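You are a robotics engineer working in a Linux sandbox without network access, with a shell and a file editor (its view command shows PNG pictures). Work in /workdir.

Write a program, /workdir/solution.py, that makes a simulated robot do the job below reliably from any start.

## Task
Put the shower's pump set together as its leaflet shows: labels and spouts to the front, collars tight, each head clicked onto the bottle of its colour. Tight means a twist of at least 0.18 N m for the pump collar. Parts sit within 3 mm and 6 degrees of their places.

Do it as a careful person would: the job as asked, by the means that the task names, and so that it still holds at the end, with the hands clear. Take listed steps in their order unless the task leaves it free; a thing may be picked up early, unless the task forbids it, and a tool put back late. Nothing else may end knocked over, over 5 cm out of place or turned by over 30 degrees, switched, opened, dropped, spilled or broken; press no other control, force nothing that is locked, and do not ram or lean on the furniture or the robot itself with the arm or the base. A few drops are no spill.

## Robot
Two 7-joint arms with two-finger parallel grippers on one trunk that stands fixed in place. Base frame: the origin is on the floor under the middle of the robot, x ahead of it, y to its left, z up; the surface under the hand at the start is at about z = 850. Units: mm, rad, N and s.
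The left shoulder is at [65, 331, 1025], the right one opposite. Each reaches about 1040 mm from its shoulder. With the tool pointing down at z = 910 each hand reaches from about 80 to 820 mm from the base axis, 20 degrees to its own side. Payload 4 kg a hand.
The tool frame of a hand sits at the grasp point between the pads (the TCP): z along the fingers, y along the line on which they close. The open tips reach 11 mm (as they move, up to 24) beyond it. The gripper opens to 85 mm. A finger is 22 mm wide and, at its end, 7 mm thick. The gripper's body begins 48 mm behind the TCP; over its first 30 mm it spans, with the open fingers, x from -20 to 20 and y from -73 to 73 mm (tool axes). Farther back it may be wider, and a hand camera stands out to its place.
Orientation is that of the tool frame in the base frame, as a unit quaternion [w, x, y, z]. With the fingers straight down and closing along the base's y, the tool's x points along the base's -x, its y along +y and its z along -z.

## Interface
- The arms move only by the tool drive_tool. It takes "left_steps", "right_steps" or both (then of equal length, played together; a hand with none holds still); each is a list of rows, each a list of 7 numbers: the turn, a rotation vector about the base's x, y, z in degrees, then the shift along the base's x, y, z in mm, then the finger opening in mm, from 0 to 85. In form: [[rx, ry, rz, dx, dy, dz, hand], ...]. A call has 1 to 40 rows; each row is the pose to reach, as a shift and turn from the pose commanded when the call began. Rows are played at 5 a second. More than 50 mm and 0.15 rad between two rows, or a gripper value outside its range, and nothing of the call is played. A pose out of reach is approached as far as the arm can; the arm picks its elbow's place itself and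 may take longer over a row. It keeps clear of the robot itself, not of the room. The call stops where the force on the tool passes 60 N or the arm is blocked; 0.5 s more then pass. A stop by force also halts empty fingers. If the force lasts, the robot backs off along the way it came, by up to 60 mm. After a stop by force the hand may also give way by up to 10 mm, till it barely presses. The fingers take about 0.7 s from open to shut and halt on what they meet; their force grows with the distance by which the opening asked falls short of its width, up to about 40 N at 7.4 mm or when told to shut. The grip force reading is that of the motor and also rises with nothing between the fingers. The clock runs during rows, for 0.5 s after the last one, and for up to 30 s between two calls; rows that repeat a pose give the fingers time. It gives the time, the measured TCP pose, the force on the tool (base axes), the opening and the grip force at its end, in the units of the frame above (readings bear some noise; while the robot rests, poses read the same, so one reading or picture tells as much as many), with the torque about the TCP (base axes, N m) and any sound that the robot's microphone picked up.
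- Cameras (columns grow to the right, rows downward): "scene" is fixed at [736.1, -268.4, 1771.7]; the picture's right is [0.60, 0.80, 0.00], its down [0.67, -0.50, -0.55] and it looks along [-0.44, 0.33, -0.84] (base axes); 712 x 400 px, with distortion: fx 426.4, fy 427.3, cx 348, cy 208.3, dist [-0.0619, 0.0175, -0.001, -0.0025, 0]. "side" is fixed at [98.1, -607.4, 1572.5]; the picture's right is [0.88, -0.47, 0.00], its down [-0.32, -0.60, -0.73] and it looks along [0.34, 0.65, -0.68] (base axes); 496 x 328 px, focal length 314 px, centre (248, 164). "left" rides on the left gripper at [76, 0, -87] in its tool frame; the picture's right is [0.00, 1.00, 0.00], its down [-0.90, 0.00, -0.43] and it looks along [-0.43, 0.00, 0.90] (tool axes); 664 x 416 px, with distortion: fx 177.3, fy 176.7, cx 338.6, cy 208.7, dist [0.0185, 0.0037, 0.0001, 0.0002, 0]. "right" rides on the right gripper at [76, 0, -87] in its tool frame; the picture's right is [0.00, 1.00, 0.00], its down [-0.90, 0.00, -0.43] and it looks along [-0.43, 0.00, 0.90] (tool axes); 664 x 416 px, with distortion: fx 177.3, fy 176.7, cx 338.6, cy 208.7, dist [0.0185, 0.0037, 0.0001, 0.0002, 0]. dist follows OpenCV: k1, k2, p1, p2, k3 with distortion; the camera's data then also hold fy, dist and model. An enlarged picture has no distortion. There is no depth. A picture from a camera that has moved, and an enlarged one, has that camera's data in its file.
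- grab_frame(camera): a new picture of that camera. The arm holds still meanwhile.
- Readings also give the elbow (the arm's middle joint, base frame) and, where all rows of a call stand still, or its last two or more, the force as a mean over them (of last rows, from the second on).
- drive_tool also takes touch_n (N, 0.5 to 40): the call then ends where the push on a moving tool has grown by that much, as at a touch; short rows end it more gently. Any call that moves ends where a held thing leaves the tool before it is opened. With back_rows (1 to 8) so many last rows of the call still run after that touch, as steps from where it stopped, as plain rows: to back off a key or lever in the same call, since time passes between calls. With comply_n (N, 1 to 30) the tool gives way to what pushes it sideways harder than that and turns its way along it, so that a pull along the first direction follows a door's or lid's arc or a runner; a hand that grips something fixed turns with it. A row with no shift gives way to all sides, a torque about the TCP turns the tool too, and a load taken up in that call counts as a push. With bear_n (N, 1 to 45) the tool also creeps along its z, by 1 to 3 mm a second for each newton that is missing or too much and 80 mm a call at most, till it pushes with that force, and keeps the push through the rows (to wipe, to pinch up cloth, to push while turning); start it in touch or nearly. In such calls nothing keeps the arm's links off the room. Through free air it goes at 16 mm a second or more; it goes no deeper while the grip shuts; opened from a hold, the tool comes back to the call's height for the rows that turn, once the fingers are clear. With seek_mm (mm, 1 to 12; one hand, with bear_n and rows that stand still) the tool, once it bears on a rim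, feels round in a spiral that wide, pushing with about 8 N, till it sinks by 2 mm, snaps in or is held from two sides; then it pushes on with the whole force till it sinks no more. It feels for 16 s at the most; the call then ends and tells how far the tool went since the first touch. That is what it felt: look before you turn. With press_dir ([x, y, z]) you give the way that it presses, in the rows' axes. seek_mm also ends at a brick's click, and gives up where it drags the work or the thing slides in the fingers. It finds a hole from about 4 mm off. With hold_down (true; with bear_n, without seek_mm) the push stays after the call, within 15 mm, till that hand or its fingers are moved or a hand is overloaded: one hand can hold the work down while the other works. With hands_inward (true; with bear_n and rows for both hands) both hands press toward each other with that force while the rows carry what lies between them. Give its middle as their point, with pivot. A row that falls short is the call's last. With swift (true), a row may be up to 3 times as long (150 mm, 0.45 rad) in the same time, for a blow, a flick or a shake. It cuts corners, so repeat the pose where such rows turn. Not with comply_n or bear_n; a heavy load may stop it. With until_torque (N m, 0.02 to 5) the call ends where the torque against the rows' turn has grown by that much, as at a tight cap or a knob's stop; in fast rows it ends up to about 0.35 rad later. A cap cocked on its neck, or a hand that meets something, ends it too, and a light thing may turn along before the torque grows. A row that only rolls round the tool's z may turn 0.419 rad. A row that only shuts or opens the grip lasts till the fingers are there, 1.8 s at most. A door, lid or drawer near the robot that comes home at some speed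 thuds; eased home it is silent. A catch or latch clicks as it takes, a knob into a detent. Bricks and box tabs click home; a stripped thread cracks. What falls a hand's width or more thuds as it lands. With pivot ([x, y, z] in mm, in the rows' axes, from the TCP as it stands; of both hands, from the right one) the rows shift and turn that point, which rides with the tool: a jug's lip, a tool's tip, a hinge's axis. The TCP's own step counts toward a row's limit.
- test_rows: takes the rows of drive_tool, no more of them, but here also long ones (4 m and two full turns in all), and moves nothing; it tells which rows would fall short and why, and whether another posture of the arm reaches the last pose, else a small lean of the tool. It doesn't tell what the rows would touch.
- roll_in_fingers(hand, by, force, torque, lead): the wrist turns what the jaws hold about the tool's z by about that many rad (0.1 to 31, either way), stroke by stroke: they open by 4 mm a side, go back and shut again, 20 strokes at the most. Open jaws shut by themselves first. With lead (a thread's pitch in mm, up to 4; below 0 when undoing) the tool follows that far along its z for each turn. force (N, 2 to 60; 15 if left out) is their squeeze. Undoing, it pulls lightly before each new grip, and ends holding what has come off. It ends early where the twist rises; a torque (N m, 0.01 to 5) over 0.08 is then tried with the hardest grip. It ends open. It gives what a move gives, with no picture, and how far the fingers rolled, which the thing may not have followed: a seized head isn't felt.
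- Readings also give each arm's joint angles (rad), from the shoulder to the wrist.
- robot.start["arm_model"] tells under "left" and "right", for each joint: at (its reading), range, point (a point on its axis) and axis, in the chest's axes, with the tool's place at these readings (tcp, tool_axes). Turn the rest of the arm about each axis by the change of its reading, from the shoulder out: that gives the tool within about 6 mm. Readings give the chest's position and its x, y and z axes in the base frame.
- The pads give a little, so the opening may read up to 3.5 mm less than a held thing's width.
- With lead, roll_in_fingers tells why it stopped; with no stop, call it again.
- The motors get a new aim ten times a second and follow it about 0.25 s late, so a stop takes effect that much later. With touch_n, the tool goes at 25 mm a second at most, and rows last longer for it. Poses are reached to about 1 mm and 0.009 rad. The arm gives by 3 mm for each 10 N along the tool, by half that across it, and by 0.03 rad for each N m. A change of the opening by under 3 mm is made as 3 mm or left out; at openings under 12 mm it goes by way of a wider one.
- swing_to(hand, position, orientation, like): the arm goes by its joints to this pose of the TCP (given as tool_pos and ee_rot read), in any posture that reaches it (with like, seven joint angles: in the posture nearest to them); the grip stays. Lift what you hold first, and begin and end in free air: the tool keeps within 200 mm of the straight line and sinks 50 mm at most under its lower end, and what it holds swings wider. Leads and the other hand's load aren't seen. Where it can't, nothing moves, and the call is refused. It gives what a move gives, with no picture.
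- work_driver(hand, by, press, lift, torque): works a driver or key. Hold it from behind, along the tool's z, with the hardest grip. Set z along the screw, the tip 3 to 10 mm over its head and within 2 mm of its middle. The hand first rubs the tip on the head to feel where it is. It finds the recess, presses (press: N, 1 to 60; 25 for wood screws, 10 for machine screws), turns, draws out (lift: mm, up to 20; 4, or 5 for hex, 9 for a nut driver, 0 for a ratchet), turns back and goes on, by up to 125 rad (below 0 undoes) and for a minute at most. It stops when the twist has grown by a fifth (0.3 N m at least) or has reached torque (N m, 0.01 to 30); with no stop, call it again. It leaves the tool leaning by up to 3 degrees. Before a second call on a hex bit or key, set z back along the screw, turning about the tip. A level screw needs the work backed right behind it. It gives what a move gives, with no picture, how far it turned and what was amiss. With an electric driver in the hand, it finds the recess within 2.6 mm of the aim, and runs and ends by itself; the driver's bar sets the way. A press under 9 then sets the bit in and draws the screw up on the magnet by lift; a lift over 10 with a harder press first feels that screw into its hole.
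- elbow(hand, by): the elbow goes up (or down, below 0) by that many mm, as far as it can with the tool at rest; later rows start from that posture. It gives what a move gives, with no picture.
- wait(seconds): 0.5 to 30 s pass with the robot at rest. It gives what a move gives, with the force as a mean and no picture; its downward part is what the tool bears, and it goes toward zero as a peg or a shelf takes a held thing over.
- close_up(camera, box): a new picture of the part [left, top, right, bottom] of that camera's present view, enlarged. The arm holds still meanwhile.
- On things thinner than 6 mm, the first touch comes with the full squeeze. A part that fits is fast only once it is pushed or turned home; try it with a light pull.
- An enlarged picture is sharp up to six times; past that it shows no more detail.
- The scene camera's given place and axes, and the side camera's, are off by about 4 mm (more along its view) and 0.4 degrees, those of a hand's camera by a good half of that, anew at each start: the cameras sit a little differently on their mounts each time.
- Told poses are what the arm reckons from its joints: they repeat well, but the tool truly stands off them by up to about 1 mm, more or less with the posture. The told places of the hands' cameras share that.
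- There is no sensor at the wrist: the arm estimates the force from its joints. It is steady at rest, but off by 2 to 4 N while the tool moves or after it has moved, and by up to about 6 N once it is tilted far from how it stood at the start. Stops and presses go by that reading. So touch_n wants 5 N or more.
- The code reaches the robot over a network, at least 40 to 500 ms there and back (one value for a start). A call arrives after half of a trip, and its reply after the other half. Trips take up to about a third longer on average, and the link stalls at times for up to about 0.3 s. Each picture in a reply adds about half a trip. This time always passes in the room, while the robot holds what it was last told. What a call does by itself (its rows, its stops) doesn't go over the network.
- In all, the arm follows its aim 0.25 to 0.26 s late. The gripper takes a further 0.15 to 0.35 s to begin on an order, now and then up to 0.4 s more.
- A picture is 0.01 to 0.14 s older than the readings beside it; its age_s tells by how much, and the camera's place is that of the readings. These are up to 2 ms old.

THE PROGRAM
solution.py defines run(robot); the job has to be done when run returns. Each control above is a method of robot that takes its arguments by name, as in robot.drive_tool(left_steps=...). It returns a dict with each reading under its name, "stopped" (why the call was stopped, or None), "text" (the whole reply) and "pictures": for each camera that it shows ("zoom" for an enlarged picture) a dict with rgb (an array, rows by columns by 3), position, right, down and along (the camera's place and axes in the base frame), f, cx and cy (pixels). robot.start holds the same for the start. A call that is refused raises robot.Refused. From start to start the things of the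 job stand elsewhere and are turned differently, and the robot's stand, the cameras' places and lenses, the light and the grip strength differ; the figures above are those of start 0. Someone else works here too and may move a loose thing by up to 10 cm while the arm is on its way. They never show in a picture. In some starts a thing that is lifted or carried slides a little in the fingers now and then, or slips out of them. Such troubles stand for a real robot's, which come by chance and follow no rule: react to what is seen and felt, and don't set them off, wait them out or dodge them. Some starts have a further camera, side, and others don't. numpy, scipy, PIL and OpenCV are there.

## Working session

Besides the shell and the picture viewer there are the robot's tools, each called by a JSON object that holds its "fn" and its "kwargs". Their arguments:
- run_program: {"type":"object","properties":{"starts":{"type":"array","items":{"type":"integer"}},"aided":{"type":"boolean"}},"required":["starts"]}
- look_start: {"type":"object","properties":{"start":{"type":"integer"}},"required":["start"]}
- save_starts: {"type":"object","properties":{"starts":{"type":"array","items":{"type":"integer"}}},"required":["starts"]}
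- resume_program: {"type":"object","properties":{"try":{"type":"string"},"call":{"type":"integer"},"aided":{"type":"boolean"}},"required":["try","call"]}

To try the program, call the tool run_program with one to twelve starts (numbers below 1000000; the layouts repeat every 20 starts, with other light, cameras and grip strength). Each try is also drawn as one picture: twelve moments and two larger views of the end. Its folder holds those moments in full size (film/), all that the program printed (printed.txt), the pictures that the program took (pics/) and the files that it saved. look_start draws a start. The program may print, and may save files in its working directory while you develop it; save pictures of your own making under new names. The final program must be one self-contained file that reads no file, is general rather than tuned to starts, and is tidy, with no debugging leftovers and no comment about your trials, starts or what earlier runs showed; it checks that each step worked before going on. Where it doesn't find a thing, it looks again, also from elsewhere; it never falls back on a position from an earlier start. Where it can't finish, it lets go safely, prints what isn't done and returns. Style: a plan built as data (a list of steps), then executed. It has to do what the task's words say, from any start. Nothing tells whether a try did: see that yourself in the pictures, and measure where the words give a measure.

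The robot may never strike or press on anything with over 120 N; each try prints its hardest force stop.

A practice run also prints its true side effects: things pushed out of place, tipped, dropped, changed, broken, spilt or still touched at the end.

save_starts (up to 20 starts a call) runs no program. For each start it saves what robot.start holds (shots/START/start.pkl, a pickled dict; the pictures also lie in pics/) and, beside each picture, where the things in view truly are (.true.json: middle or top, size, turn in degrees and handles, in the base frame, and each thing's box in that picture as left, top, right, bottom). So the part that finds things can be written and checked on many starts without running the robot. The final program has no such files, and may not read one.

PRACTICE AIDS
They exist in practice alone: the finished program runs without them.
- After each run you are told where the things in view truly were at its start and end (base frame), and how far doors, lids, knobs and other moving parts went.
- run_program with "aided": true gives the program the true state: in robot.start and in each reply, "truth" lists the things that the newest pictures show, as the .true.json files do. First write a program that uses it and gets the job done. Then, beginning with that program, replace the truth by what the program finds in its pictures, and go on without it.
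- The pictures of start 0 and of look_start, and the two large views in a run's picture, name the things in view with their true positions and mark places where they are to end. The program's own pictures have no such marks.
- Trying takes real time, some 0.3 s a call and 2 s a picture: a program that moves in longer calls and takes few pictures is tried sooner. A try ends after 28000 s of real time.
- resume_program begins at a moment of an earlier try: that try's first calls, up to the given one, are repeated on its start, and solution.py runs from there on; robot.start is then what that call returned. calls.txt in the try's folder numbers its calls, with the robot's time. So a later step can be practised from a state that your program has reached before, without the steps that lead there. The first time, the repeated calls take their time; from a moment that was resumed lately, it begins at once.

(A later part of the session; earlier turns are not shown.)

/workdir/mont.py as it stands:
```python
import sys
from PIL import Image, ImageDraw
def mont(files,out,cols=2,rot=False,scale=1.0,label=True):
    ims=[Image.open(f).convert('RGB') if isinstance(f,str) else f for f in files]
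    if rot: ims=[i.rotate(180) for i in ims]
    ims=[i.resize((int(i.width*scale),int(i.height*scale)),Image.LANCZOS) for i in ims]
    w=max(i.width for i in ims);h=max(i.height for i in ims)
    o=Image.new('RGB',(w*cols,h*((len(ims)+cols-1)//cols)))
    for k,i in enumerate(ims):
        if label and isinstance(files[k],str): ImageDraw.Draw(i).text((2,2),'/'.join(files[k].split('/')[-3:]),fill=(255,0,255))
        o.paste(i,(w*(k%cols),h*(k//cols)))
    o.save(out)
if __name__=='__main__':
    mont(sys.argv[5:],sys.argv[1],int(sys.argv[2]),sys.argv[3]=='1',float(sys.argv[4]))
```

```bash
cd /workdir && cat src/30_vision.py src/20_shapes.py
```

```text
# ---------------------------------------------------------------------------
# Pictures, and how shapes are fitted to them.
# ---------------------------------------------------------------------------

EDGE_DIRECTIONS = 8
TRAY_GREY = 120.0

# Ranges of hue, saturation and value, once the trays' grey is balanced to TRAY_GREY.
TINTS = {
    "orange": ((12, 36), (0.68, 1), (0.42, 9)),
    "amber": ((22, 48), (0.57, 1), (0.56, 9)),
    "green": ((85, 160), (0.28, 1), (0.12, 9)),
    "blue": ((195, 245), (0.38, 1), (0.15, 9)),
    "yellow": ((35, 60), (0.68, 1), (0.2, 9)),
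    "red": ((-20, 14), (0.48, 1), (0.15, 9)),
    "purple": ((255, 310), (0.35, 1), (0.1, 9)),
    "white": ((-40, 320), (0, 0.22), (0.56, 9)),
    "paper": ((-40, 320), (0, 0.3), (0.3, 9)),
    "grey": ((-40, 320), (0, 0.28), (0.15, 9)),
    "black": ((-40, 320), (0, 0.5), (0, 0.29)),
}


def picture_pose(picture):
    pose = shift(*picture["position"])
    axes = np.array([picture["right"], picture["down"], picture["along"]]).T
    pose[:3, :3] = Rotation.from_matrix(axes).as_matrix()
    return pose


def sample(image, pixels):
    column, row = np.moveaxis(np.rint(pixels).astype(int), -1, 0)
    return image[np.clip(row, 0, image.shape[0] - 1), np.clip(column, 0, image.shape[1] - 1)]


class Camera:
    """A hand camera: its mount as told and as measured, and its white balance.

    The skew is how far, as it watches the other hand work, it sees things off where that hand sees them.
    """

    def __init__(self, told):
        self.told = self.mount = told
        self.gains = np.ones(3, np.float32)
        self.skew = np.zeros(3)


class View:
    """A close-up, with the pose and the opening that the hand had then."""

    def __init__(self, picture, camera, tool, opening):
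        self.rgb, self.focus = np.asarray(picture["rgb"], np.uint8), float(picture["f"])
        self.centre = np.array([picture["cx"], picture["cy"]]) - 0.5
        self.camera, self.tool = camera, tool
        self.hand = gripper_shape(round(float(np.clip(opening, 0, 85.5)), 1))

    @property
    def pose(self):
        return self.tool @ self.camera.mount

    @property
    def eye(self):
        return self.pose[:3, 3]

    def pixels(self, seen):
        return seen[..., :2] / np.maximum(seen[..., 2:], 1.0) * self.focus + self.centre

    def project(self, points):
        return self.pixels(carry(inv(self.pose), points))

    def scale(self, point):
        """Pixels per mm at the point."""
        return self.focus / np.maximum(carry(inv(self.pose), point)[..., 2], 1.0)

    def frames(self, pixels):
        return np.all((pixels > 3) & (pixels < np.array(self.rgb.shape[1::-1]) - 4), -1)

    def silhouette(self, shape, pose):
        mask = np.zeros(self.rgb.shape[:2], np.uint8)
        seen = inv(self.pose) @ pose
        for corners in shape.corners:
            points = carry(seen, corners)
            if points[:, 2].min() > 5:
                cv2.fillConvexPoly(mask, cv2.convexHull(np.int32(8 * self.pixels(points))), 1, shift=3)
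        return mask

    def tint(self, name):
        """For each pixel, how much it looks like that colour, or like coiled wire."""
        colours = cv2.GaussianBlur(self.rgb * self.camera.gains, (0, 0), 0.6)
        if name == "wire":
            grey = np.log(colours.mean(2) + 40)
            ridges = cv2.morphologyEx(grey, cv2.MORPH_TOPHAT, cv2.getStructuringElement(cv2.MORPH_ELLIPSE, (5, 5)))
            return np.clip(4 * cv2.GaussianBlur(np.clip((ridges - 0.05) / 0.06, 0, 1), (0, 0), 2.0), 0, 1)
        hsv = cv2.cvtColor(colours / 255, cv2.COLOR_RGB2HSV)
        hsv[..., 0] = (hsv[..., 0] + 40) % 360 - 40
        low, high = np.array(TINTS[name], float).T
        return cv2.inRange(hsv, low, high) / np.float32(255)

    @functools.lru_cache(maxsize=10)
    def slopes(self):
        image = cv2.GaussianBlur(np.sqrt(self.rgb.astype(np.float32) + 8) * 20, (0, 0), 1.0)
        return cv2.Sobel(image, -1, 1, 0) / 8, cv2.Sobel(image, -1, 0, 1) / 8

    @functools.lru_cache(maxsize=10)
    def edge_gaps(self):
        """For each pixel and direction, the distance to the nearest edge that runs that way."""
        gx, gy = self.slopes()
        xx, yy, xy = (gx * gx).sum(2), (gy * gy).sum(2), (gx * gy).sum(2)
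        angle, strength = 0.5 * np.arctan2(2 * xy, xx - yy), 50 * np.sqrt(xx + yy)
        dx, dy = (np.int16(strength * part(angle)) for part in (np.cos, np.sin))
        edges = cv2.Canny(dx, dy, 110, 220, L2gradient=True) > 0
        ways = np.arange(EDGE_DIRECTIONS, dtype=np.float32) * np.float32(np.pi / EDGE_DIRECTIONS)
        blanks = [np.uint8(~(edges & (abs(np.cos(angle - way)) > 0.93))) for way in ways]
        return np.dstack([cv2.distanceTransform(blank, cv2.DIST_L2, 3).clip(0, 99) for blank in blanks])


class Outline:
    """Those edges of a shape that one view shows, and their matches in the picture."""

    def __init__(self, view, shape, pose, others=()):
        points, tangents, shown = shape.contour(pose, view.eye)
        shown &= view.frames(view.project(points))
        hand = [] if shape is view.hand else [(view.hand, view.tool)]
        for body, place in [*hand, *others]:
            shown[shown] = ~body.hides(place, points[shown], view.eye, 0.3)
        shown[shown] = ~shape.hides(pose, points[shown], view.eye)
        self.view, self.count, self.votes = view, int(shown.sum()), shape.votes[shown]
        self.points, self.tangents = carry(inv(pose), points[shown]), tangents[shown] @ pose[:3, :3]
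        self.doubt = np.hypot(1.0, shape.tolerance * view.scale(points[shown]))

    def trace(self, seen):
        """Pixels and normals of the edges, for a pose of the shape in the camera's frame."""
        pixels = self.view.pixels(carry(seen, self.points))
        way = unit(self.view.pixels(carry(seen, self.points + 0.1 * self.tangents)) - pixels)
        return pixels, way[:, ::-1] * (-1, 1)

    def agreement(self, pose, shifts, slack):
        """For each shift of the pose, how many samples lie within the slack (mm) of an edge."""
        normals = self.trace(inv(self.view.pose) @ pose)[1]
        way = np.rint(np.arctan2(normals[:, 1], normals[:, 0]) / np.pi * EDGE_DIRECTIONS).astype(int)
        pixels = self.view.project(carry(pose, self.points) + shifts[:, None])
        gaps = self.view.edge_gaps()
        column, row = np.moveaxis(np.clip(np.rint(pixels), 0, np.array(gaps.shape[1::-1]) - 1).astype(int), -1, 0)
        reach = np.maximum(1.5, slack * self.view.scale(carry(pose, self.points)))
        return np.exp(-0.5 * (gaps[row, column, way % EDGE_DIRECTIONS] / reach) ** 2) @ self.votes

    def match(self, seen, reach):
        """Looks for an edge on either side of each sample, up to that many pixels away."""
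        pixels, self.normals = self.trace(seen)
        steps = np.arange(-reach - 1, reach + 1.1, 0.5)
        probes = np.float32(pixels[:, None] + self.normals[:, None] * steps[:, None])
        gx, gy = (cv2.remap(slope, probes, None, cv2.INTER_LINEAR) for slope in self.view.slopes())
        nx, ny = self.normals[:, None, :1], self.normals[:, None, 1:]
        across, along = norm(gx * nx + gy * ny, axis=2), norm(gy * nx - gx * ny, axis=2)
        here = across[:, 2:-2]
        peaks = (here > across[:, 1:-3]) & (here >= across[:, 3:-1]) & (here > np.maximum(1.5, 2 * along[:, 2:-2]))
        merit = peaks * np.sqrt(here) * np.exp(-2 * (steps[2:-2] / reach) ** 2)
        each, best = np.arange(self.count), merit.argmax(1) + 2
        before, at, after = (across[each, best + k] for k in (-2, 0, 2))
        offsets = steps[best] + np.clip(0.5 * (before - after) / (before - 2 * at + after - 1e-9), -0.5, 0.5)
        self.matches = pixels + self.normals * offsets[:, None]
        self.matched = (merit.max(1) > 0) & (self.votes == 1)

    def misses(self, seen):
        pixels = self.view.pixels(carry(seen, self.points))
        return (np.sum((pixels - self.matches) * self.normals, 1) / self.doubt)[self.matched]


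def fit(outlines, seen_at, spread, reaches=(8, 5, 3, 3)):
    """The changes that lay the outlines onto their pictures' edges.

    seen_at gives, for a vector of changes, each shape's pose in its camera's frame;
    spread tells how large each change is expected to be.
    """
    spread = np.asarray(spread, float)
    axes = np.diag(spread)[spread > 0]
    shown = [index for index, outline in enumerate(outlines) if outline.count]
    amounts = np.zeros(len(axes))

    def misses(amounts):
        poses = seen_at(amounts @ axes)
        return np.concatenate([[], *(outlines[index].misses(poses[index]) for index in shown)])

    for reach in reaches:
        poses = seen_at(amounts @ axes)
        for index in shown:
            outlines[index].match(poses[index], reach)
        now, step = misses(amounts), np.zeros(len(axes))
        slopes = np.array([(misses(amounts + 1e-4 * way) - now) / 1e-4 for way in np.eye(len(axes))])
        for _ in range(8):
            weights = 0.5 / (1 + ((now + step @ slopes) / (reach / 4)) ** 2) ** 2
            weighted = slopes * weights
            step = -np.linalg.solve(weighted @ slopes.T + np.eye(len(axes)), weighted @ now + amounts)
        amounts = amounts + step
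    return amounts @ axes


def nudged(pose, change, pivot=(0, 0, 0)):
    """The pose shifted and turned in its parent's axes, about a point of its own."""
    centre = carry(pose, pivot)
    return shift(*(centre + change[:3])) @ turn(*change[3:6]) @ shift(*-centre) @ pose


def upended(shape, pose):
    return pose @ nudged(np.eye(4), (0, 0, 0, 0, 180, 0), shape.middle)


def support(outlines, pose):
    """The share of the outlines that lies on edges of the pictures."""
    hits = sum(outline.agreement(pose, np.zeros((1, 3)), 0.4)[0] for outline in outlines if outline.count)
    return hits / max(12, sum(outline.votes.clip(0).sum() for outline in outlines))


def tint_peaks(views, marks, rests, low, high, step, count, tints=None):
    """The poses over a rectangle at which the marks fall best on their tints in all views.

    A mark is a tint, a weight and points; a rest is a pose over the base frame's origin.
    """
    pad = int(max(norm(points, axis=1).max() for _, _, points in marks) / step) + 2
    columns, rows = (int((b - a) / step) + 1 for a, b in zip(low, high))
    cells = grid(np.arange(-pad, columns + pad), np.arange(-pad, rows + pad), [0]) * step + (*low, 0)
    tints = tints or {tint: [view.tint(tint) for view in views] for tint, _, _ in marks}

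    @functools.lru_cache(maxsize=None)
    def layer(tint, height):
        total, seen = 0.0, 0.3
        for view, mask in zip(views, tints[tint]):
            pixels = view.project(cells + UP * height)
            shown = view.frames(pixels)
            total, seen = total + shown * sample(mask, pixels), seen + shown
        return np.float32(total / seen).reshape(columns + 2 * pad, rows + 2 * pad)

    scores = np.zeros((len(rests), columns, rows), np.float32)
    for score, rest in zip(scores, rests):
        for tint, weight, points in marks:
            for i, j, k in np.rint(carry(rest, points) / step).astype(int) + (pad, pad, 0):
                score += weight / len(points) * layer(tint, k * step)[i : i + columns, j : j + rows]
    best, peaks, clear = scores.max(0), [], int(10 / step) + 1
    for _ in range(count):
        i, j = np.unravel_index(best.argmax(), best.shape)
        peaks.append((best[i, j], shift(low[0] + i * step, low[1] + j * step) @ rests[scores[:, i, j].argmax()]))
        best[max(0, i - clear) : i + clear + 1, max(0, j - clear) : j + clear + 1] = -9
    return peaks


def coverage(views, evidence, shape, pose):
    """The evidence within a shape's silhouettes, and their area, both as solid angles."""
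    sums = np.array([0.0, 1e-9])
    for view, weights in zip(views, evidence):
        mask = view.silhouette(shape, pose)
        if area := cv2.countNonZero(mask) / view.focus**2:
            sums += cv2.mean(weights, mask)[0] * area, area
    return sums


def fill_silhouettes(views, evidence, shape, pose):
    """Shifts and turns a shape until its silhouettes take in the most evidence."""

    def lack(change):
        return -coverage(views, evidence, shape, nudged(pose, change, shape.middle))[0]

    change, steps = np.zeros(6), np.repeat([max(5, shape.reach / 4), 15], 3)
    for size in (1.0, -0.7, 0.3):
        simplex = change + size * np.vstack([np.zeros(6), np.diag(steps)])
        change = minimize(lack, change, method="Nelder-Mead", options={"initial_simplex": simplex, "maxfev": 150}).x
    return nudged(pose, change, shape.middle)


def balance(camera, views, points):
    """Sets the camera's white balance by the trays, which are most of what is grey at these points."""
    pixels = [view.project(points) for view in views]
    colours = np.vstack([sample(view.rgb, p[view.frames(p)]) for view, p in zip(views, pixels)]) + 1.0
    saturation = 1 - colours.min(1) / colours.max(1)
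    grey = saturation < np.mean(np.percentile(saturation, (15, 70)))
    camera.gains = np.float32(TRAY_GREY / np.median(colours[grey], 0))


def outlines_of(views, shape, pose, others=()):
    return [outline for view in views if (outline := Outline(view, shape, pose, others)).count]


def best_trial(outlines, poses, shifts, slack):
    """Of all the poses with all the shifts, the one whose outlines lie best on edges."""
    votes = np.zeros((len(poses), len(shifts))) - 1e-3 * norm(shifts, axis=1)
    for outline in outlines:
        votes += [outline.agreement(pose, shifts, slack) for pose in poses]
    pose, offset = np.unravel_index(votes.argmax(), votes.shape)
    return shift(*shifts[offset]) @ poses[pose]


def align(views, shape, pose, slide, spread, others=(), reaches=(6, 4, 3)):
    """Slides a shape onto the edges in the views, by up to slide mm, and fits it there.

    Gives the pose and its support; spread is as for fit, in the base frame's axes.
    """
    outlines = outlines_of(views, shape, pose, others)
    if not outlines:
        return pose, 0.0
    step = max(0.5, slide / 6)
    trials = [nudged(pose, (0, 0, 0, 0, 0, yaw), shape.middle) for yaw in around(2 * spread[5], 1.0)]
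    pose = best_trial(outlines, trials, grid(around(slide, step), around(slide, step), [0]), step)
    eyes = np.array([inv(outline.view.pose) for outline in outlines])
    change = fit(outlines, lambda change: eyes @ nudged(pose, change, shape.middle), spread, reaches)
    pose = nudged(pose, change, shape.middle)
    return pose, support(outlines, pose)


def calibrate(camera, finger_views, views, shape, pose):
    """Measures the camera's mount by the fingers and by a level shape seen from several sides."""
    camera.mount = camera.told
    fingers = [Outline(view, view.hand, view.tool) for view in finger_views]
    shifts = grid(span(-8.4, 8.4, 0.7), span(-8.4, 8.4, 0.7), span(-14, 14, 1.0))
    votes = sum(f.agreement(f.view.tool, shifts @ f.view.tool[:3, :3].T, 0.4) for f in fingers)
    camera.mount = mount = shift(*-shifts[votes.argmax()]) @ camera.told
    for slide in (12, 4):
        pose, _ = align(views, shape, pose, slide, (3, 3, 3, 0, 0, 2), reaches=(10, 7, 5))
    outlines = [Outline(view, shape, pose) for view in views]

    def seen_at(change):
        eye, place = inv(nudged(mount, change[:6])), nudged(pose, change[6:])
        return [eye] * len(fingers) + [eye @ inv(view.tool) @ place for view in views]

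    change = fit(fingers + outlines, seen_at, (2, 2, 2, 0.3, 0.3, 0.3, 2, 2, 2, 0, 0, 1), (6, 5, 4, 3, 3))
    camera.mount, pose = nudged(mount, change[:6]), nudged(pose, change[6:])
    return pose, support(outlines, pose), np.mean([support([f], f.view.tool) for f in fingers])


# ---------------------------------------------------------------------------
# The shapes of the kit. Each origin is the middle of the foot; the front is -y.
# ---------------------------------------------------------------------------

POCKETS = {"orange": (-76, 24), "green": (0, 24), "blue": (76, 24)}
FUNNEL_SOCKET, BRUSH_SOCKET = (-40, -34), (45, -34)
CADDY_FLOOR, TRAY_FLOOR, NOMINAL_TABLE = 16.0, 5.0, 850.0


def post(x, y, low, high, radius):
    return Rod((x, y, low), (x, y, high), radius)


def caddy_shape():
    solids, edges = [Block((-120, -60, 0), (120, 60, CADDY_FLOOR), 2)], []
    for (x, y), top, outer, inner in ((FUNNEL_SOCKET, 40, 10.3, 4.9), (BRUSH_SOCKET, 44, 11.8, 6.4)):
        solids.append(post(x, y, CADDY_FLOOR, top, outer))
        edges += [ring(top, outer, x, y), ring(top, inner, x, y)]
    for x, y in POCKETS.values():
        edges += [rectangle(x, y, 41.7, half, half) for half in (26.85, 32.7)]
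        for side in (-1, 1):
            solids.append(Block((x + side * 26.85, y - 32.7, 16), (x + side * 32.7, y + 32.7, 41.7)))
            solids.append(Block((x - 32.7, y + side * 26.85, 16), (x + 32.7, y + side * 32.7, 41.7)))
    return Shape(solids, edges, tolerance=0.1)


def tray_shape(holders):
    solids = [Block((-125, -130, 0), (125, 130, TRAY_FLOOR))]
    for side in (-1, 1):
        solids.append(Block((side * 122, -130, 0), (side * 125, 130, 9)))
        solids.append(Block((-125, side * 127, 0), (125, side * 130, 9)))
    solids += [post(x, y, TRAY_FLOOR, top, radius) for x, y, top, radius in holders]
    rims = [ring(top, radius, x, y, 3.0) for x, y, top, radius in holders]
    return Shape(solids, [rectangle(0, 0, z, 124.8, 129.8, 5.0) for z in (0, 9)] + rims)


def tip_of(opening):
    """How far the finger tips reach beyond the TCP; they swing on links of 57.5 mm."""
    return np.sqrt(57.5**2 - (opening / 2 - 5.7) ** 2) - 33.6


@functools.lru_cache(maxsize=64)
def gripper_shape(opening):
    """The hand in its tool frame: palm, wrist, plug, camera and both fingers."""
    tip, y = tip_of(opening), opening / 2 - 0.1
    solids = [
        Block((-20, -43, -102), (20, 43, -48)),
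        Rod(-200, -101, 39),
        Block((-57, -16, -120), (-28, 16, -82)),
        Block((38, -8, -127), (70, 8, -100)),
        Block((63, -15, -116), (98, 15, -82)),
        Block((30, -47, -170), (80, 47, -143)),
    ]
    edges = []
    for s in (-1, 1):
        solids += [
            Block((-11, s * y, tip - 37.5), (11, s * (y + 6.7), tip)),
            Block((-7.5, s * (y + 6), tip - 38), (7.5, s * (y + 13.8), tip - 5)),
            Block((-17, s * (y + 2), tip - 56), (17, s * (y + 16), tip - 37)),
            Block((-19.5, s * 8, -50), (19.5, s * (y + 16), tip - 56)),
            Rod((0, s * (y + 26), tip - 48), (0, s * (58 + y / 6), -62 - y / 2), 10),
        ]
        edges += [
            line((-10.5, s * y, tip - 8), (-10.5, s * y, tip - 28)),
            line((11, s * (y + 1.5), tip - 2.95), (11, s * (y + 6), tip - 2.95), step=0.25),
            line((11, s * (y + 6.7), tip - 3), (11, s * (y + 6.7), tip - 20)),
            line((11, s * (y + 1.58), tip - 4), (11, s * (y + 1.58), tip - 28)),
        ]
    return Shape(solids, edges, outlined=False, tolerance=0.0)


CADDY = caddy_shape()
SMALL_PARTS_TRAY = tray_shape(
    [(-42, y, 13, 9.8) for y in (92, 37, -18)]
    + [(-92, y, 11, 9.8) for y in (92, 38, -16)]
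    + [(95, y, 11, 3.6) for y in (89, 21, -47)]
)
TALL_PARTS_TRAY = tray_shape(
    [(-1, y, 35, 6.3) for y in (-90, -28, 34)] + [(-80, -68.5, 26, 7), (-79, 20.5, 32, 9)]
)
LEAFLET_LEAN = turn(y=30.5)
LEAFLET = Shape(
    [Placed(Block((0, -212, 0), (6, 212, 303)), LEAFLET_LEAN)],
    [polygon(carry(LEAFLET_LEAN, [(0, -212, 0), (0, 212, 0), (0, 212, 303), (0, -212, 303)]), 6.0)],
    outlined=False,
)
BOTTLE = Shape(
    [Block((-25.85, -25.85, 0), (25.85, 25.85, 97.6), 5.7), Rod(97.6, 113.5, 12.4)],
    [ring(113.5, 12.3, step=2), ring(113.5, 9.6, step=2), ring(97.8, 12.7, step=2)],
)
BARREL = Shape(
    [Rod(108.1, 110.1, 12.1), Rod(69.5, 108.1, 9), Rod(62, 69.5, 2.6, 9), Rod(0, 62, 2.6)],
    [ring(110.1, 12.1), ring(108.1, 12.1), ring(110.1, 6.55), ring(69.5, 9), ring(0, 2.6)],
)
SPRING = Shape(
    [Rod(0.5, 21.2, 5.85)],
    [ring(0.5, 5.85), ring(21.2, 5.85, step=0.6), ring(21.2, 4.85, step=0.6)],
    hints=[(-0.7, ring(z, 5.5, step=0.6)) for z in (-2.5, 24.2)] + [(0.5, ring(z, 5.85)) for z in span(3, 19, 2)],
)
PISTON = Shape(
    [Rod(0, 0.8, 5.3, 6.05), Rod(0.8, 10, 6.05), Rod(10, 43.1, 4.1), Rod(43.1, 44, 4.1, 3.35)],
    [ring(0.8, 6.05, step=0.8), ring(10, 6.05, step=0.8), ring(43.1, 4.1), ring(44, 3.35, step=0.5)],
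)
COLLAR = Shape(
    [Rod(0, 13.6, 15.9), Rod(13.6, 16.9, 15.9, 15), Rod(16.9, 21, 15, 7.6)],
    [ring(0, 15.9), ring(0, 13), ring(16.9, 15), ring(21, 4.75, step=0.6)],
)
HEAD = Shape(
    [
        Rod(0, 16.5, 11),
        Rod(16.5, 18, 11, 9.5),
        Rod((0, -8, 13), (0, -30, 12), 3.8, 3.7),
        Rod((0, -30, 12), (0, -37.3, 8), 3.7, 3.3),
    ],
    [ring(0, 11), ring(0, 4.7, step=0.6), ring(16.5, 11), ring(18, 9.5)],
)
FUNNEL = Shape(
    [Rod(46, 55.7, 21.1), Rod(25.5, 46, 4.2, 21.1), Rod(0, 25.5, 4.2)],
    [ring(55.7, 21.1), ring(55.7, 18.4), ring(46, 21.1), ring(0, 4.2)],
)
BRUSH = Shape(
    [Rod(71, 104, 10.35), Rod(58, 71, 1.2), Rod(0, 58, 5.9)],
    [ring(104, 10.25), ring(71, 10.35), ring(58, 5.9), ring(0, 5.9)],
)
```

```bash
cd /workdir && cat src/40_arm.py dev/show.sh; cat dev/f2.py
```

```text
# ---------------------------------------------------------------------------
# The arms.
# ---------------------------------------------------------------------------

FINGERS_DOWN = turn(x=180)


def tool_pose(position, azimuth, tilt=(0, 0, 0)):
    """Fingers down with the camera toward the azimuth, then tilted by a turn vector."""
    return shift(*position) @ turn(*tilt) @ turn(z=azimuth) @ FINGERS_DOWN


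def azimuth_and_tilt(pose):
    tilt = turn_onto(-UP, pose[:3, 2])
    return heading((tilt.T @ pose)[:3, 0]), turn_vector(tilt)


class Arm:
    """One arm with its camera. It keeps the commanded pose, to which all rows refer."""

    def __init__(self, robot, side, readings):
        self.robot, self.side, self.readings = robot, side, readings
        self.sign = 1 if side == "left" else -1
        model = readings["arm_model"][side]
        joints = np.array([*model["point"][1::2], model["tcp"]])
        self.shoulder = joints[0] + readings["chest position"]
        self.links = norm(np.diff(joints, axis=0), axis=1)
        self.aim = self.pose
        self.grip = min(85.0, self.opening)
        self.heard = ""
        self.camera = Camera(inv(self.pose) @ picture_pose(readings["pictures"][side]))

    def read(self, name):
        return np.array(self.readings[f"{self.side}_{name}"], float)

    @property
    def pose(self):
        pose = shift(*self.read("tool_pos"))
        pose[:3, :3] = Rotation.from_quat(np.roll(self.read("ee_rot"), -1)).as_matrix()
        return pose

    @property
    def opening(self):
        return float(self.read("opening"))

    def call(self, control, **arguments):
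        try:
            reply = getattr(self.robot, control)(**arguments)
        except self.robot.Refused as refusal:
            raise Trouble(f"{control} was refused: {refusal}") from refusal
        self.readings.update(reply)
        self.heard += str(reply.get("heard") or "")
        return reply

    def wrist(self, pose):
        """From the shoulder to the wrist at that pose."""
        return carry(pose, -self.links[2] * UP) - self.shoulder

    def forearm(self, pose):
        """The forearm's direction in the tool frame at that pose, with the elbow up."""
        (upper, fore, _), wrist = self.links, self.wrist(pose)
        way, along = unit(wrist), min(upper, (upper**2 - fore**2 + wrist @ wrist) / (2 * norm(wrist)))
        elbow = way * along + unit(UP - way * way[2]) * np.sqrt(upper**2 - along**2)
        return unit(wrist - elbow) @ pose[:3, :3]

    def wrist_turn(self, pose):
        """About how far the last joint is from the middle of its range at that pose."""
        return heading(self.forearm(pose))

    def reaches(self, pose):
        """Whether the arm gets to the pose with its joints well within range."""
        if not 265 < norm(self.wrist(pose)) < sum(self.links[:2]) - 15:
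            return False
        return angle_between(self.forearm(pose), UP) < 112 and abs(self.wrist_turn(pose)) < 135

    def eased(self, pose, foot=(0, 0, 0)):
        """The pose, leaned about a point of the tool frame as far as it takes to be in reach."""
        axis = unit(np.cross(pose[:3, 3] - self.shoulder, UP))
        leaned = (nudged(pose, (0, 0, 0, *(lean * axis)), foot) for lean in around(45, 3))
        return next(filter(self.reaches, leaned), pose)

    def play(self, poses, **options):
        rows = [[*turn_vector(pose @ inv(self.aim)), *(pose - self.aim)[:3, 3], self.grip] for pose in poses]
        reply = self.call("drive_tool", **{f"{self.side}_steps": np.array(rows).tolist()}, **options)
        self.aim = self.pose if reply["stopped"] else poses[-1]
        return reply

    def way_to(self, goal, step):
        """Poses along a straight line, turning the way round that the last joint allows."""
        (start, tilt), (end, end_tilt) = azimuth_and_tilt(self.aim), azimuth_and_tilt(goal)

        def way(by):
            first, last = np.r_[self.aim[:3, 3], start, tilt], np.r_[goal[:3, 3], start + by, end_tilt]
            count = int(max(norm((last - first)[:3]) / step, (abs(by) + norm(end_tilt - tilt)) / 8)) + 1
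            return [tool_pose(p[:3], p[3], p[4:]) for p in np.linspace(first, last, count + 1)[1:]]

        now, by = -self.sign * np.degrees(self.read("joint angles")[6]), wrap(end - start)
        then = np.unwrap([now, *map(self.wrist_turn, way(by))], period=360)[-1]
        return way(by + wrap(then) - then)

    def move(self, goal, step=35.0, grip=None):
        """Goes to the goal through free air."""
        if grip is not None:
            self.grip = float(grip)
        for _ in range(2):
            poses = self.way_to(goal, step) + [goal]
            for chunk in np.array_split(poses, (len(poses) + 20) // 21):
                if stopped := self.play(chunk)["stopped"]:
                    raise Trouble(f"the {self.side} arm was stopped: {stopped}")
            error = np.r_[(self.pose - goal)[:3, 3], turn_vector(self.pose @ inv(goal))]
            if norm(error[:3]) < 2.5 and norm(error[3:]) < 2:
                self.aim = nudged(goal, 0.3 * error)
                return
            self.aim = self.pose
        raise Trouble(f"the {self.side} arm fell short of its goal")

    def feel(self, goal, force, step=1.5):
        """Goes slowly toward the goal until it meets that force; gives how far it stays short."""
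        way = (goal - self.aim)[:3, 3]
        reply = self.play(self.way_to(goal, max(step, norm(way) / 37)) + [goal], touch_n=force)
        if "left the tool" in str(reply["stopped"]):
            raise Trouble(f"the {self.side} hand has lost what it held")
        return (goal - self.pose)[:3, 3] @ unit(way)

    def approach(self, goal):
        """Goes on to a goal near things; a first touch may be a false one, a second is not."""
        if all(self.feel(goal, 8, step) > 2 for step in (5, 2)):
            raise Trouble(f"the {self.side} hand met something on its way")

    def bear_down(self):
        """From a touch, presses down a little harder than any push fit needs, and eases off again."""
        self.play([self.aim] * 20, bear_n=45)
        self.play([shift(z=height) @ self.aim for height in (-2, -4, -4, -4, *range(0, 51, 5))])
        self.aim = self.pose

    def step(self, way, step=10.0):
        self.move(shift(*way) @ self.aim, step)

    def home_in(self, goal, point):
        """Comes down onto the goal in small steps until a point of the tool frame is in line.

        Gives the shift by which the aim has to lie off the goal for that.
        """
        if norm((goal - self.aim)[:2, 3]) > 2 or norm(turn_vector(goal @ inv(self.aim))) > 2:
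            self.move(shift(z=3) @ goal, 5)
        bias = np.zeros(3)
        for count, height in enumerate((1.5, 0, 1.5, 0, 1.5, 0)):
            self.play([shift(*(bias + UP * height)) @ goal])
            error = (carry(self.pose, point) - carry(goal, point)) * (1, 1, 0)
            if count and norm(error) < 0.3 + 0.03 * count:
                break
            bias -= 0.5 * error
        print("homed", count, error, bias)  # DEV
        return shift(*bias)

    def over(self, pose, height, foot):
        return self.eased(shift(z=max(0.0, height - carry(pose, foot)[2])) @ pose, foot)

    def climb(self, height, foot=(0, 0, 0)):
        """Goes up until the foot, a point of the tool frame, is at that height or above it."""
        if carry(self.aim, foot)[2] < height - 5:
            self.move(self.over(self.aim, height, foot), 25.0)

    def travel(self, goal, height, grip=None, foot=(0, 0, 0)):
        """Goes up to the height, across, and down to the goal."""
        wound = abs(self.read("joint angles")[0] - self.easy_joints(self.aim)[0]) > 0.9
        height += 60 * wound
        over = self.over(goal, height, foot)
        self.climb(height, foot)
        if wound:
            self.swing(over)
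        self.move(over, grip=grip)
        if not np.allclose(over, goal):
            self.move(goal, 25.0)

    def easy_joints(self, pose):
        """Roughly the joint angles for that pose with the elbow straight up."""
        joints = self.read("joint angles") * (0, 0, 0, 1, 0, 1, 0)
        joints[[0, 6]] = -self.sign * np.radians([heading(self.wrist(pose)), self.wrist_turn(pose)])
        return joints

    def swing(self, goal):
        """Goes there by the joints, which unwinds a shoulder that has turned against the upper arm."""
        with contextlib.suppress(Trouble):
            self.call(
                "swing_to",
                hand=self.side,
                position=goal[:3, 3].tolist(),
                orientation=np.roll(Rotation.from_matrix(goal[:3, :3]).as_quat(), 1).tolist(),
                like=self.easy_joints(goal).tolist(),
            )
            self.aim = self.pose

    def set_grip(self, opening):
        self.grip = float(opening)
        self.play([self.aim] * 3)

    def look(self, point, width):
        """A close-up of the point that is at least that wide there, as far as the lens allows."""
        lens = self.robot.start["pictures"][self.side]
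        size = np.array(lens["rgb"].shape[1::-1], float)
        seen = carry(inv(self.pose @ self.camera.mount), point)
        depth = max(seen[2], 20.0)
        half = size / 2 / np.clip(size[0] * depth / (lens["f"] * width), 1.3, 6.0)
        middle = np.clip(seen[:2] / depth * lens["f"] + (lens["cx"], lens["cy"]), half, size - half)
        box = [int(round(edge)) for edge in (*(middle - half), *(middle + half))]
        picture = self.call("close_up", camera=self.side, box=box)["pictures"]["zoom"]
        tool = picture_pose(picture) @ inv(self.camera.told)
        tool[:3, 3] = self.read("tool_pos")
        return View(picture, self.camera, tool, self.opening)


#!/bin/bash
# show.sh run from to : compact log between calls
awk -v a=$2 -v b=$3 '/^   # [0-9]+ /{n=$2} n>=a&&n<=b' /workdir/runs/$1/out.txt | grep -vE " pic |^homed|^slide|^stray|^STEP${4:+|$4}" | sed -E 's/ +/ /g; s/Tz [-0-9.]+ //; s/drive //; s/.touch_n.: //; s/ t [0-9.]+//; s/j7 [-0-9.]+//; s/; the commanded.*//; s/stopped in row//; s/\((left|right) hand\)//' | cut -c1-150
from lib import *
import lib
for run in sys.argv[1:]:
    run,_,only=run.partition(':')
    V,B=loadrun('/workdir/runs/'+run)
    for f in sorted(glob.glob(f'/workdir/runs/{run}/se*pkl')):
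        n=int(f[-8:-4])
        if only and str(n) not in only.split(','): continue
        sc,part,centre=U_(open(f,'rb')).load(); views=[V[k] for k in V if k<=n][-6:]; L=[]
        lib.print=lambda *a:L.append(a); t=time.time(); sc.bench.find_stray(part,views,centre)
        L=sorted([l for l in L if l[-1]],key=lambda l:-l[-2])
        print(n,part.name,f'{time.time()-t:.0f}s',part.pose is not None and fmt(part.pose),[(float(l[3]),float(l[4]),l[2][1:4]+l[2].split('lean')[1][1:7]) for l in L[:1]+L[3::4][:3]],flush=True)
```

```bash
cd /workdir && cat dev/rec.py; ls runs/039_start66 | head -40; ls runs | tail -30
```

```text
# ---- development wrapper: records every call ----
import pickle as _pickle, sys as _sys, traceback as _tb, time as _time, json as _json, builtins as _b
np.set_printoptions(precision=2, suppress=True, linewidth=200)
_T0 = _time.time(); _R = [None]; _OUT = [None]
def now(): return f'[real {_time.time() - _T0:.0f} cpu {_time.process_time():.0f}]'
def print(*a, **k):
    _b.print(*a, **k, file=_OUT[0])
    if a and isinstance(a[0], str) and len(a) == 1 and _OUT[0] and 'end' not in k: _b.print(f'#{len(_R[0].log) - 1}', a[0][:170])
def fmt(p): return f"{p[:3,3]} lean {turn_vector(turn_onto(UP,p[:3,2]))[:2]} yaw {heading(p[:,0]):.1f}"
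def dbg2(name, items):
    ims = {}
    for k, (o, seen) in enumerate(items):
        v = o.view; first = id(v) not in ims; im = ims.setdefault(id(v), v.rgb.copy())
        uv = v.pixels(carry(seen, o.points)); uv = np.rint(uv[v.frames(uv)]).astype(int); im[uv[:, 1], uv[:, 0]] = (0, 255, 255) if first else (255, 0, 255)
    cv2.imwrite(f'd{len(_R[0].log) - 1:04d}_{name.replace(" ", "_")}.jpg', np.hstack(list(ims.values()))[..., ::-1], [cv2.IMWRITE_JPEG_QUALITY, 93, cv2.IMWRITE_JPEG_SAMPLING_FACTOR, 0x111111])
def dbg(name, items): dbg2(name, [(Outline(*it), inv(it[0].pose) @ it[2]) for it in items])
class _P(_pickle.Pickler):
    def persistent_id(s, o):
        if isinstance(o, _Rec): return 'robot'
        if isinstance(o, dict) and 'left_tool_pos' in o: return 'readings'
        if isinstance(o, (Shape, type)) or callable(o) and hasattr(o, '__globals__'):
            for k, v in globals().items():
                if v is o: return k
class _U(_pickle.Unpickler):
    def persistent_load(s, k): return s.extra[k] if k in s.extra else globals()[k]
def checkpoint(robot, *state, name='cp'):
    with open(f'{name}{len(robot.log) - 1:04d}.pkl', 'wb') as f: _P(f).dump(state)
def devretry(fitter, plan, what, attempts):
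    try: retry(what, attempts)
    except Trouble as t:
        print(str(t)); fitter.hands.put_back(); bad = {plan[0].joint}
        for s in plan[1:]:
            if s.joint in bad or s.joint.base in bad or (plan[0].joint.base and str(s.joint).split()[-2:] == str(plan[0].joint).split()[-2:]): bad.add(s.joint); plan.remove(s)
def restore(robot, *state):
    if not robot.src: return None
    u = _U(open(f'/workdir/runs/{robot.src}/cp{robot.n:04d}.pkl', 'rb')); R = dict(robot.start); R.update(robot.wait(seconds=0.5)); u.extra = {'robot': robot, 'readings': R}
    st = u.load()
    for a in st[0].arms.values(): a.camera.__dict__.setdefault('skew', np.zeros(3))
    if not hasattr(st[1], 'stiff'):
        st[1].stiff = set(); new = []
        for s in st[2]:
            new.append(s)
            if s.action == 'click': new.append(Step('straighten', s.joint))
            elif s.joint.part.split()[-1] in ('bottle', 'barrel', 'piston', 'brush', 'funnel'): new.append(Step('settle', s.joint))
        st[2][:] = new
    return st
class _Rec:
    def __init__(s, robot):
        s._r = robot; s.start = robot.start; s.Refused = robot.Refused; s.src = None
        if robot.start['t'] > 0.5:
            s.src, s.n = _json.load(open('/workdir/dev/resume.json')); s.start = s._fill(_pickle.load(open(f'/workdir/runs/{s.src}/log.pkl', 'rb'))[0][2])
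        s.log = [('start', {}, s._strip(s.start))]
    def _fill(s, r):
        q = dict(r); q['pictures'] = {a: dict(b, rgb=cv2.imdecode(b['png'], 1)) for a, b in r.get('pictures', {}).items()}; return q
    def _strip(s, r):
        q = dict(r); q['pictures'] = {a: {'png': cv2.imencode('.png', np.asarray(b['rgb'], np.uint8))[1], **{x: y for x, y in b.items() if x != 'rgb'}} for a, b in r.get('pictures', {}).items()}; return q
    def __getattr__(s, n):
        def f(**k):
            try: r = getattr(s._r, n)(**k)
            except s.Refused as e:
                s.log.append((n, k, {'refused': str(e)})); print('   #', len(s.log) - 1, n, 'REFUSED', e); raise
            s.log.append((n, k, s._strip(r)))
            if n in ('close_up', 'grab_frame'): print('   #', len(s.log) - 1, 'pic', k['camera'], now())
            elif n == 'test_rows': print('   #', len(s.log) - 1, n, r['text'][:300])
            else:
                h = k.get('hand') or ('left' if 'left_steps' in k else 'right')
                x = ' | '.join(l for l in r['text'].split('\n') if not l.startswith(('left_', 'right_', 'chest', 't:', 'left joints', 'right joints')))
                print('   #', len(s.log) - 1, n[:5], h[0], {a: b for a, b in k.items() if 'steps' not in a and a not in ('hand', 'like', 'position', 'orientation')} or '', 't', r.get('t'), r[h + '_tool_pos'], 'F', r[h + '_wrist_force'], 'Tz', r[h + '_ft_torque'][2], 'op', r[h + '_opening'], r[h + '_finger_force'], 'j7', r[h + '_joint angles'][6], x.replace('the force on the tool changed by as much as was asked; the commanded pose now lies on the row\'s line, as far along as the tool got', 'touch'))
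            return r
        return f
_run = run
def run(robot):
    _R[0] = r = _Rec(robot); _OUT[0] = open('out.txt', 'w', buffering=1)
    try: _run(r)
    except Exception: _tb.print_exc(file=_OUT[0]); _b.print(_tb.format_exc()[-600:])
    finally: print('END', now()); _pickle.dump(r.log, open('log.pkl', 'wb')); _OUT[0].close()
calls.txt
cp0056.pkl
cp0077.pkl
cp0102.pkl
cp0125.pkl
cp0145.pkl
cp0168.pkl
cp0192.pkl
cp0216.pkl
cp0239.pkl
cp0570.pkl
cp0594.pkl
cp0620.pkl
cp0629.pkl
cp0650.pkl
cp0659.pkl
cp0684.pkl
cp0693.pkl
cp0719.pkl
cp0726.pkl
cp0750.pkl
cp0757.pkl
cp0779.pkl
cp0804.pkl
d0035_leaflet.jpg
d0059_pick_orange_bottle.jpg
d0066_meas_orange_bottle.jpg
d0069_meas_orange_bottle.jpg
d0077_insp_orange_bottle.jpg
d0080_pick_green_bottle.jpg
d0087_meas_green_bottle.jpg
d0090_meas_green_bottle.jpg
d0102_insp_green_bottle.jpg
d0105_pick_blue_bottle.jpg
d0112_meas_blue_bottle.jpg
d0115_meas_blue_bottle.jpg
d0125_insp_blue_bottle.jpg
d0128_pick_barrel.jpg
d0135_meas_barrel.jpg
d0138_meas_barrel.jpg
034_start31
034_start32
034_start33
035_start22
035_start34
035_start35
035_start37
035_start38
035_start46
035_start48
035_start56
035_start59
036_start48
037_start59
038_start41
038_start42
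038_start44
038_start49
038_start60
038_start63
038_start68
038_start74
039_start43
039_start45
039_start47
039_start50
039_start57
039_start61
039_start66
039_start79
```

```bash
cd /workdir && cat dev/lib.py; ls runs/039_start66/se*; cat runs/039_start66/printed.txt | head -30; grep -n "stray\|FOUND" runs/039_start66/out.txt | head -20
```

```text
import sys,glob,pickle,json,time,os
sys.path.insert(0,'/workdir')
from PIL import Image
from mont import mont
exec(compile(''.join(open(f).read() for f in sorted(glob.glob('/workdir/src/*.py'))),'ALL','exec'))
np.set_printoptions(precision=2,suppress=True,linewidth=200)
def load(run):
    log=pickle.load(open(run+'/log.pkl','rb')); files=sorted(glob.glob(run+'/pics/*zoom.png'),key=lambda f:int(os.path.basename(f).split('_')[0])); R=dict(log[0][2]); cams={}
    def pose(h):
        p=shift(*R[h+'_tool_pos']); p[:3,:3]=Rotation.from_quat(np.roll(R[h+'_ee_rot'],-1)).as_matrix(); return p
    for h in('left','right'): cams[h]=Camera(inv(pose(h))@picture_pose(R['pictures'][h]))
    V=[];truth=R.get('truth')
    for i,e in enumerate(log[1:],1):
        n,a,r=e[:3]; R.update(r)
        if n=='close_up':
            p=dict(r['pictures']['zoom']); p['rgb']=cv2.imdecode(p['png'],1) if 'png' in p else np.array(Image.open(files[len(V)]).convert('RGB')); h=a['camera']
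            if h not in cams: V.append(None); continue
            t=picture_pose(p)@inv(cams[h].told); t[:3,3]=R[h+'_tool_pos']; v=View(p,cams[h],t,R[h+'_opening']); v.side=h; v.call=i; v.opening=R[h+'_opening']; v.truth=r.get('truth'); V.append(v)
    return V,cams,truth
def draw(v,items,size=330,crop=True,pad=15):
    """items: list of (shape,pose[,others])"""
    U=[v.project(carry(it[1],Outline(v,*it).points)) for it in items]; uv=np.vstack(U)
    if not len(uv): return Image.new('RGB',(size,size))
    if crop:
        lo,hi=uv.min(0)-pad,uv.max(0)+pad; c=(lo+hi)/2; k=size/max(hi-lo); M=np.array([[k,0,size/2-k*c[0]],[0,k,size/2-k*c[1]]]); im=cv2.warpAffine(v.rgb,M,(size,size),flags=cv2.INTER_CUBIC)
    else: k=1; M=np.eye(3)[:2]; im=v.rgb.copy()
    for u,col in zip(U,itertools.cycle([(0,255,255),(255,0,255),(255,255,0)])):
        for p in u*k+M[:,2]: im[int(round(p[1])),int(round(p[0]))]=col
    return Image.fromarray(im)
SURVEYS=sorted(glob.glob('/workdir/runs/00[78]_*'))
def dimfit(make,d0,sig,obs,pose_spread=(1,1,0,0,0,0),rounds=3,reaches=(5,3,3)):
    """obs: list of (views,pose). Fits dims by keeping the sample count fixed (make must give equal counts)."""
    d=np.array(d0,float); obs=[list(o) for o in obs]
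    for it in range(rounds):
        sh=make(d); sens=[make(d+np.eye(len(d))[k]*1e-4) for k in range(len(d))]; H=np.diag(1/np.square(sig)); g=H@(d-d0); allr=[]
        for o in obs:
            o[1],_=align(o[0],sh,o[1],1,pose_spread,reaches=reaches); T=o[1]; R=[];J=[]
            for v in o[0]:
                P,t,ok=sh.contour(T,v.eye); ok&=v.frames(v.project(P)); ok[ok]=~v.hand.hides(v.tool,P[ok],v.eye,.3); ok[ok]=~sh.hides(T,P[ok],v.eye); ol=Outline(v,sh,T)
                if not ol.count: continue
                ol.match(inv(v.pose)@T,reaches[min(it,len(reaches)-1)])
                f=lambda s,T:np.sum((v.project(s.contour(T,v.eye)[0][ok])-ol.matches)*ol.normals,1)[ol.matched]
                r=f(sh,T); R.append(r); J.append(np.array([(f(s,T)-r)/1e-4 for s in sens]+[(f(sh,nudged(T,np.eye(6)[k]*1e-4))-r)/1e-4 for k in range(6) if pose_spread[k]]).T)
            if not R: continue
            r=np.concatenate(R);J=np.vstack(J); w=1/(1+(r/(2 if it<2 else 1))**2)**2; A=J.T@(J*w[:,None]); b=J.T@(w*r); n=len(d); K=A[:n,n:]@inv(A[n:,n:]+1e-3*np.eye(len(A)-n))
            H+=A[:n,:n]-K@A[n:,:n]; g+=b[:n]-K@b[n:]; allr.append(r)
        d=d-np.linalg.solve(H,g)
    return d,np.median(abs(np.concatenate(allr))),obs
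def loadcal(run):
    V,cams,T=load(run); c,things,table=pickle.load(open(run+'/state.pkl','rb'))
    for h in cams: cams[h].mount,cams[h].gains=c[h]
    return V,things,T
def toolat(run,call,h):
    R={}
    for e in pickle.load(open(run+'/log.pkl','rb'))[:call+1]: R.update(e[2])
    p=shift(*R[h+'_tool_pos']); p[:3,:3]=Rotation.from_quat(np.roll(R[h+'_ee_rot'],-1)).as_matrix(); return p,R[h+'_opening']
def dots(v,P,col=(0,255,255)):
    im=v.rgb.copy(); uv=v.project(P)
    for p in uv[v.frames(uv)]: im[int(round(p[1])),int(round(p[0]))]=col
    return Image.fromarray(im)
def plane(v,T,u,w,ur,wr,k=4,g=10,o=(0,0,0)):
    """rectify plane spanned by local axes u (right), w (up) of pose T"""
    a,b=np.meshgrid(np.arange(*ur,1/k),np.arange(wr[1],wr[0],-1/k)); P=carry(T,a[...,None]*np.array(u)+b[...,None]*np.array(w)+o)
    im=cv2.remap(v.rgb,np.float32(v.project(P)),None,cv2.INTER_CUBIC); im=np.uint8(255*(im/255)**.6); ov=im.copy()
    for x in range(int(np.ceil(ur[0]/g))*g,int(ur[1]),g): X=int((x-ur[0])*k); cv2.line(ov,(X,0),(X,9999),(0,255,255)); cv2.putText(im,str(x),(X-8,10),0,.35,(0,0,255))
    for z in range(int(np.ceil(wr[0]/g))*g,int(wr[1]),g): Y=int((wr[1]-z)*k); cv2.line(ov,(0,Y),(9999,Y),(0,255,255)); cv2.putText(im,str(z),(0,Y+3),0,.35,(0,0,255))
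    return Image.fromarray(cv2.addWeighted(im,.75,ov,.25,0))
def facing(v,T):
    d=carry(inv(T),v.eye); return unit(np.array([-d[1],d[0],0]))
class U_(pickle.Unpickler):
    def persistent_load(s,k): return {} if k in('robot','readings') else globals()[k]
def loadcp(run,n=None):
    fs=sorted(glob.glob(run+'/cp*.pkl')); f=fs[0] if n is None else [x for x in fs if int(x[-8:-4])<=n][-1]
    return U_(open(f,'rb')).load()
def loadrun(run):
    V,cams,T=load(run); sc=loadcp(run)[0]
    for h in cams: cams[h].mount,cams[h].gains=sc.arms[h].camera.mount,sc.arms[h].camera.gains
    return {v.call:v for v in V if v},sc.bench
def fmt(p): return f"{p[:3,3]} lean {turn_vector(turn_onto(UP,p[:3,2]))[:2]} yaw {heading(p[:,0]):.1f}"
runs/039_start66/se0251.pkl
runs/039_start66/se0262.pkl
runs/039_start66/se0275.pkl
runs/039_start66/se0290.pkl
runs/039_start66/se0302.pkl
runs/039_start66/se0313.pkl
runs/039_start66/se0324.pkl
runs/039_start66/se0336.pkl
runs/039_start66/se0348.pkl
runs/039_start66/se0359.pkl
runs/039_start66/se0370.pkl
runs/039_start66/se0382.pkl
runs/039_start66/se0394.pkl
runs/039_start66/se0405.pkl
runs/039_start66/se0418.pkl
runs/039_start66/se0430.pkl
runs/039_start66/se0442.pkl
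runs/039_start66/se0453.pkl
runs/039_start66/se0464.pkl
runs/039_start66/se0476.pkl
runs/039_start66/se0488.pkl
runs/039_start66/se0499.pkl
runs/039_start66/se0510.pkl
runs/039_start66/se0522.pkl
runs/039_start66/se0534.pkl
runs/039_start66/se0545.pkl
runs/039_start66/se0558.pkl
runs/039_start66/se0570.pkl
#290 Could not yet insert the spring of the blue bottle: the spring was not found.
#336 Could not yet insert the spring of the blue bottle: the spring was not found.
#382 Could not yet insert the spring of the blue bottle: the spring was not found.
#430 Could not yet insert the spring of the blue bottle: the spring was not found.
#476 Could not yet insert the spring of the blue bottle: the spring was not found.
#522 Could not yet insert the spring of the blue bottle: the spring was not found.
#570 Could not yet insert the spring of the blue bottle: the spring was not found.
#570 Could not insert the spring of the blue bottle
354:stray? spring [ 369.86 -226.06  850.35] lean [-13.28  -5.45] yaw -5.4 0.52 0.65 True
355:stray? spring [ 367.45 -220.89  871.21] lean [170.57  14.46] yaw 173.7 0.45 0.61 True
356:stray? spring [ 368.11 -220.99  848.88] lean [-0. -0.] yaw -7.8 0.46 0.62 True
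357:stray? spring [ 370.27 -226.88  850.63] lean [-15.87  -6.6 ] yaw 18.8 0.52 0.64 True
411:stray? spring [ 367.69 -221.87  870.8 ] lean [-103.08  144.63] yaw 172.8 0.47 0.6 True
412:stray? spring [ 368.76 -221.85  849.2 ] lean [-1.2  -2.96] yaw 17.7 0.51 0.65 True
413:stray? spring [ 368.82 -221.86  849.22] lean [-0.94 -3.28] yaw 30.7 0.5 0.64 True
414:stray? spring [ 367.64 -221.64  870.78] lean [ 12.92 177.5 ] yaw -156.5 0.46 0.6 True
426:stray? spring [ 368.54 -221.72  849.38] lean [0.04 0.01] yaw 0.0 0.49 0.63 True
464:stray? spring [ 368.16 -221.5   849.41] lean [ 0.04 -0.01] yaw -0.0 0.44 0.62 True
465:stray? spring [ 370.36 -226.26  850.35] lean [-12.86  -6.49] yaw 28.0 0.49 0.63 True
466:stray? spring [ 369.3  -224.83  849.83] lean [-8.55 -3.66] yaw -2.6 0.48 0.64 True
478:stray? spring [ 368.36 -221.71  849.38] lean [0.03 0.02] yaw 0.0 0.52 0.63 True
479:stray? spring [ 368.17 -221.91  848.88] lean [ 0. -0.] yaw 6.6 0.51 0.62 True
480:stray? spring [ 369.26 -221.09  852.23] lean [-0.31  0.86] yaw -10.1 0.49 0.62 True
529:stray? spring [ 368.34 -221.56  849.39] lean [0.04 0.03] yaw 0.0 0.51 0.63 True
530:stray? spring [ 368.28 -221.54  854.03] lean [-3.32  6.01] yaw 49.1 0.49 0.63 True
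581:stray? spring [ 368.23 -221.82  849.39] lean [0.06 0.02] yaw 0.0 0.49 0.67 True
678:stray? spring [ 368.9  -221.52  849.38] lean [0.02 0.02] yaw 0.0 0.53 0.68 True
679:stray? spring [ 371.77 -219.8   876.54] lean [  82.57 -152.33] yaw 177.3 0.46 0.63 True
```

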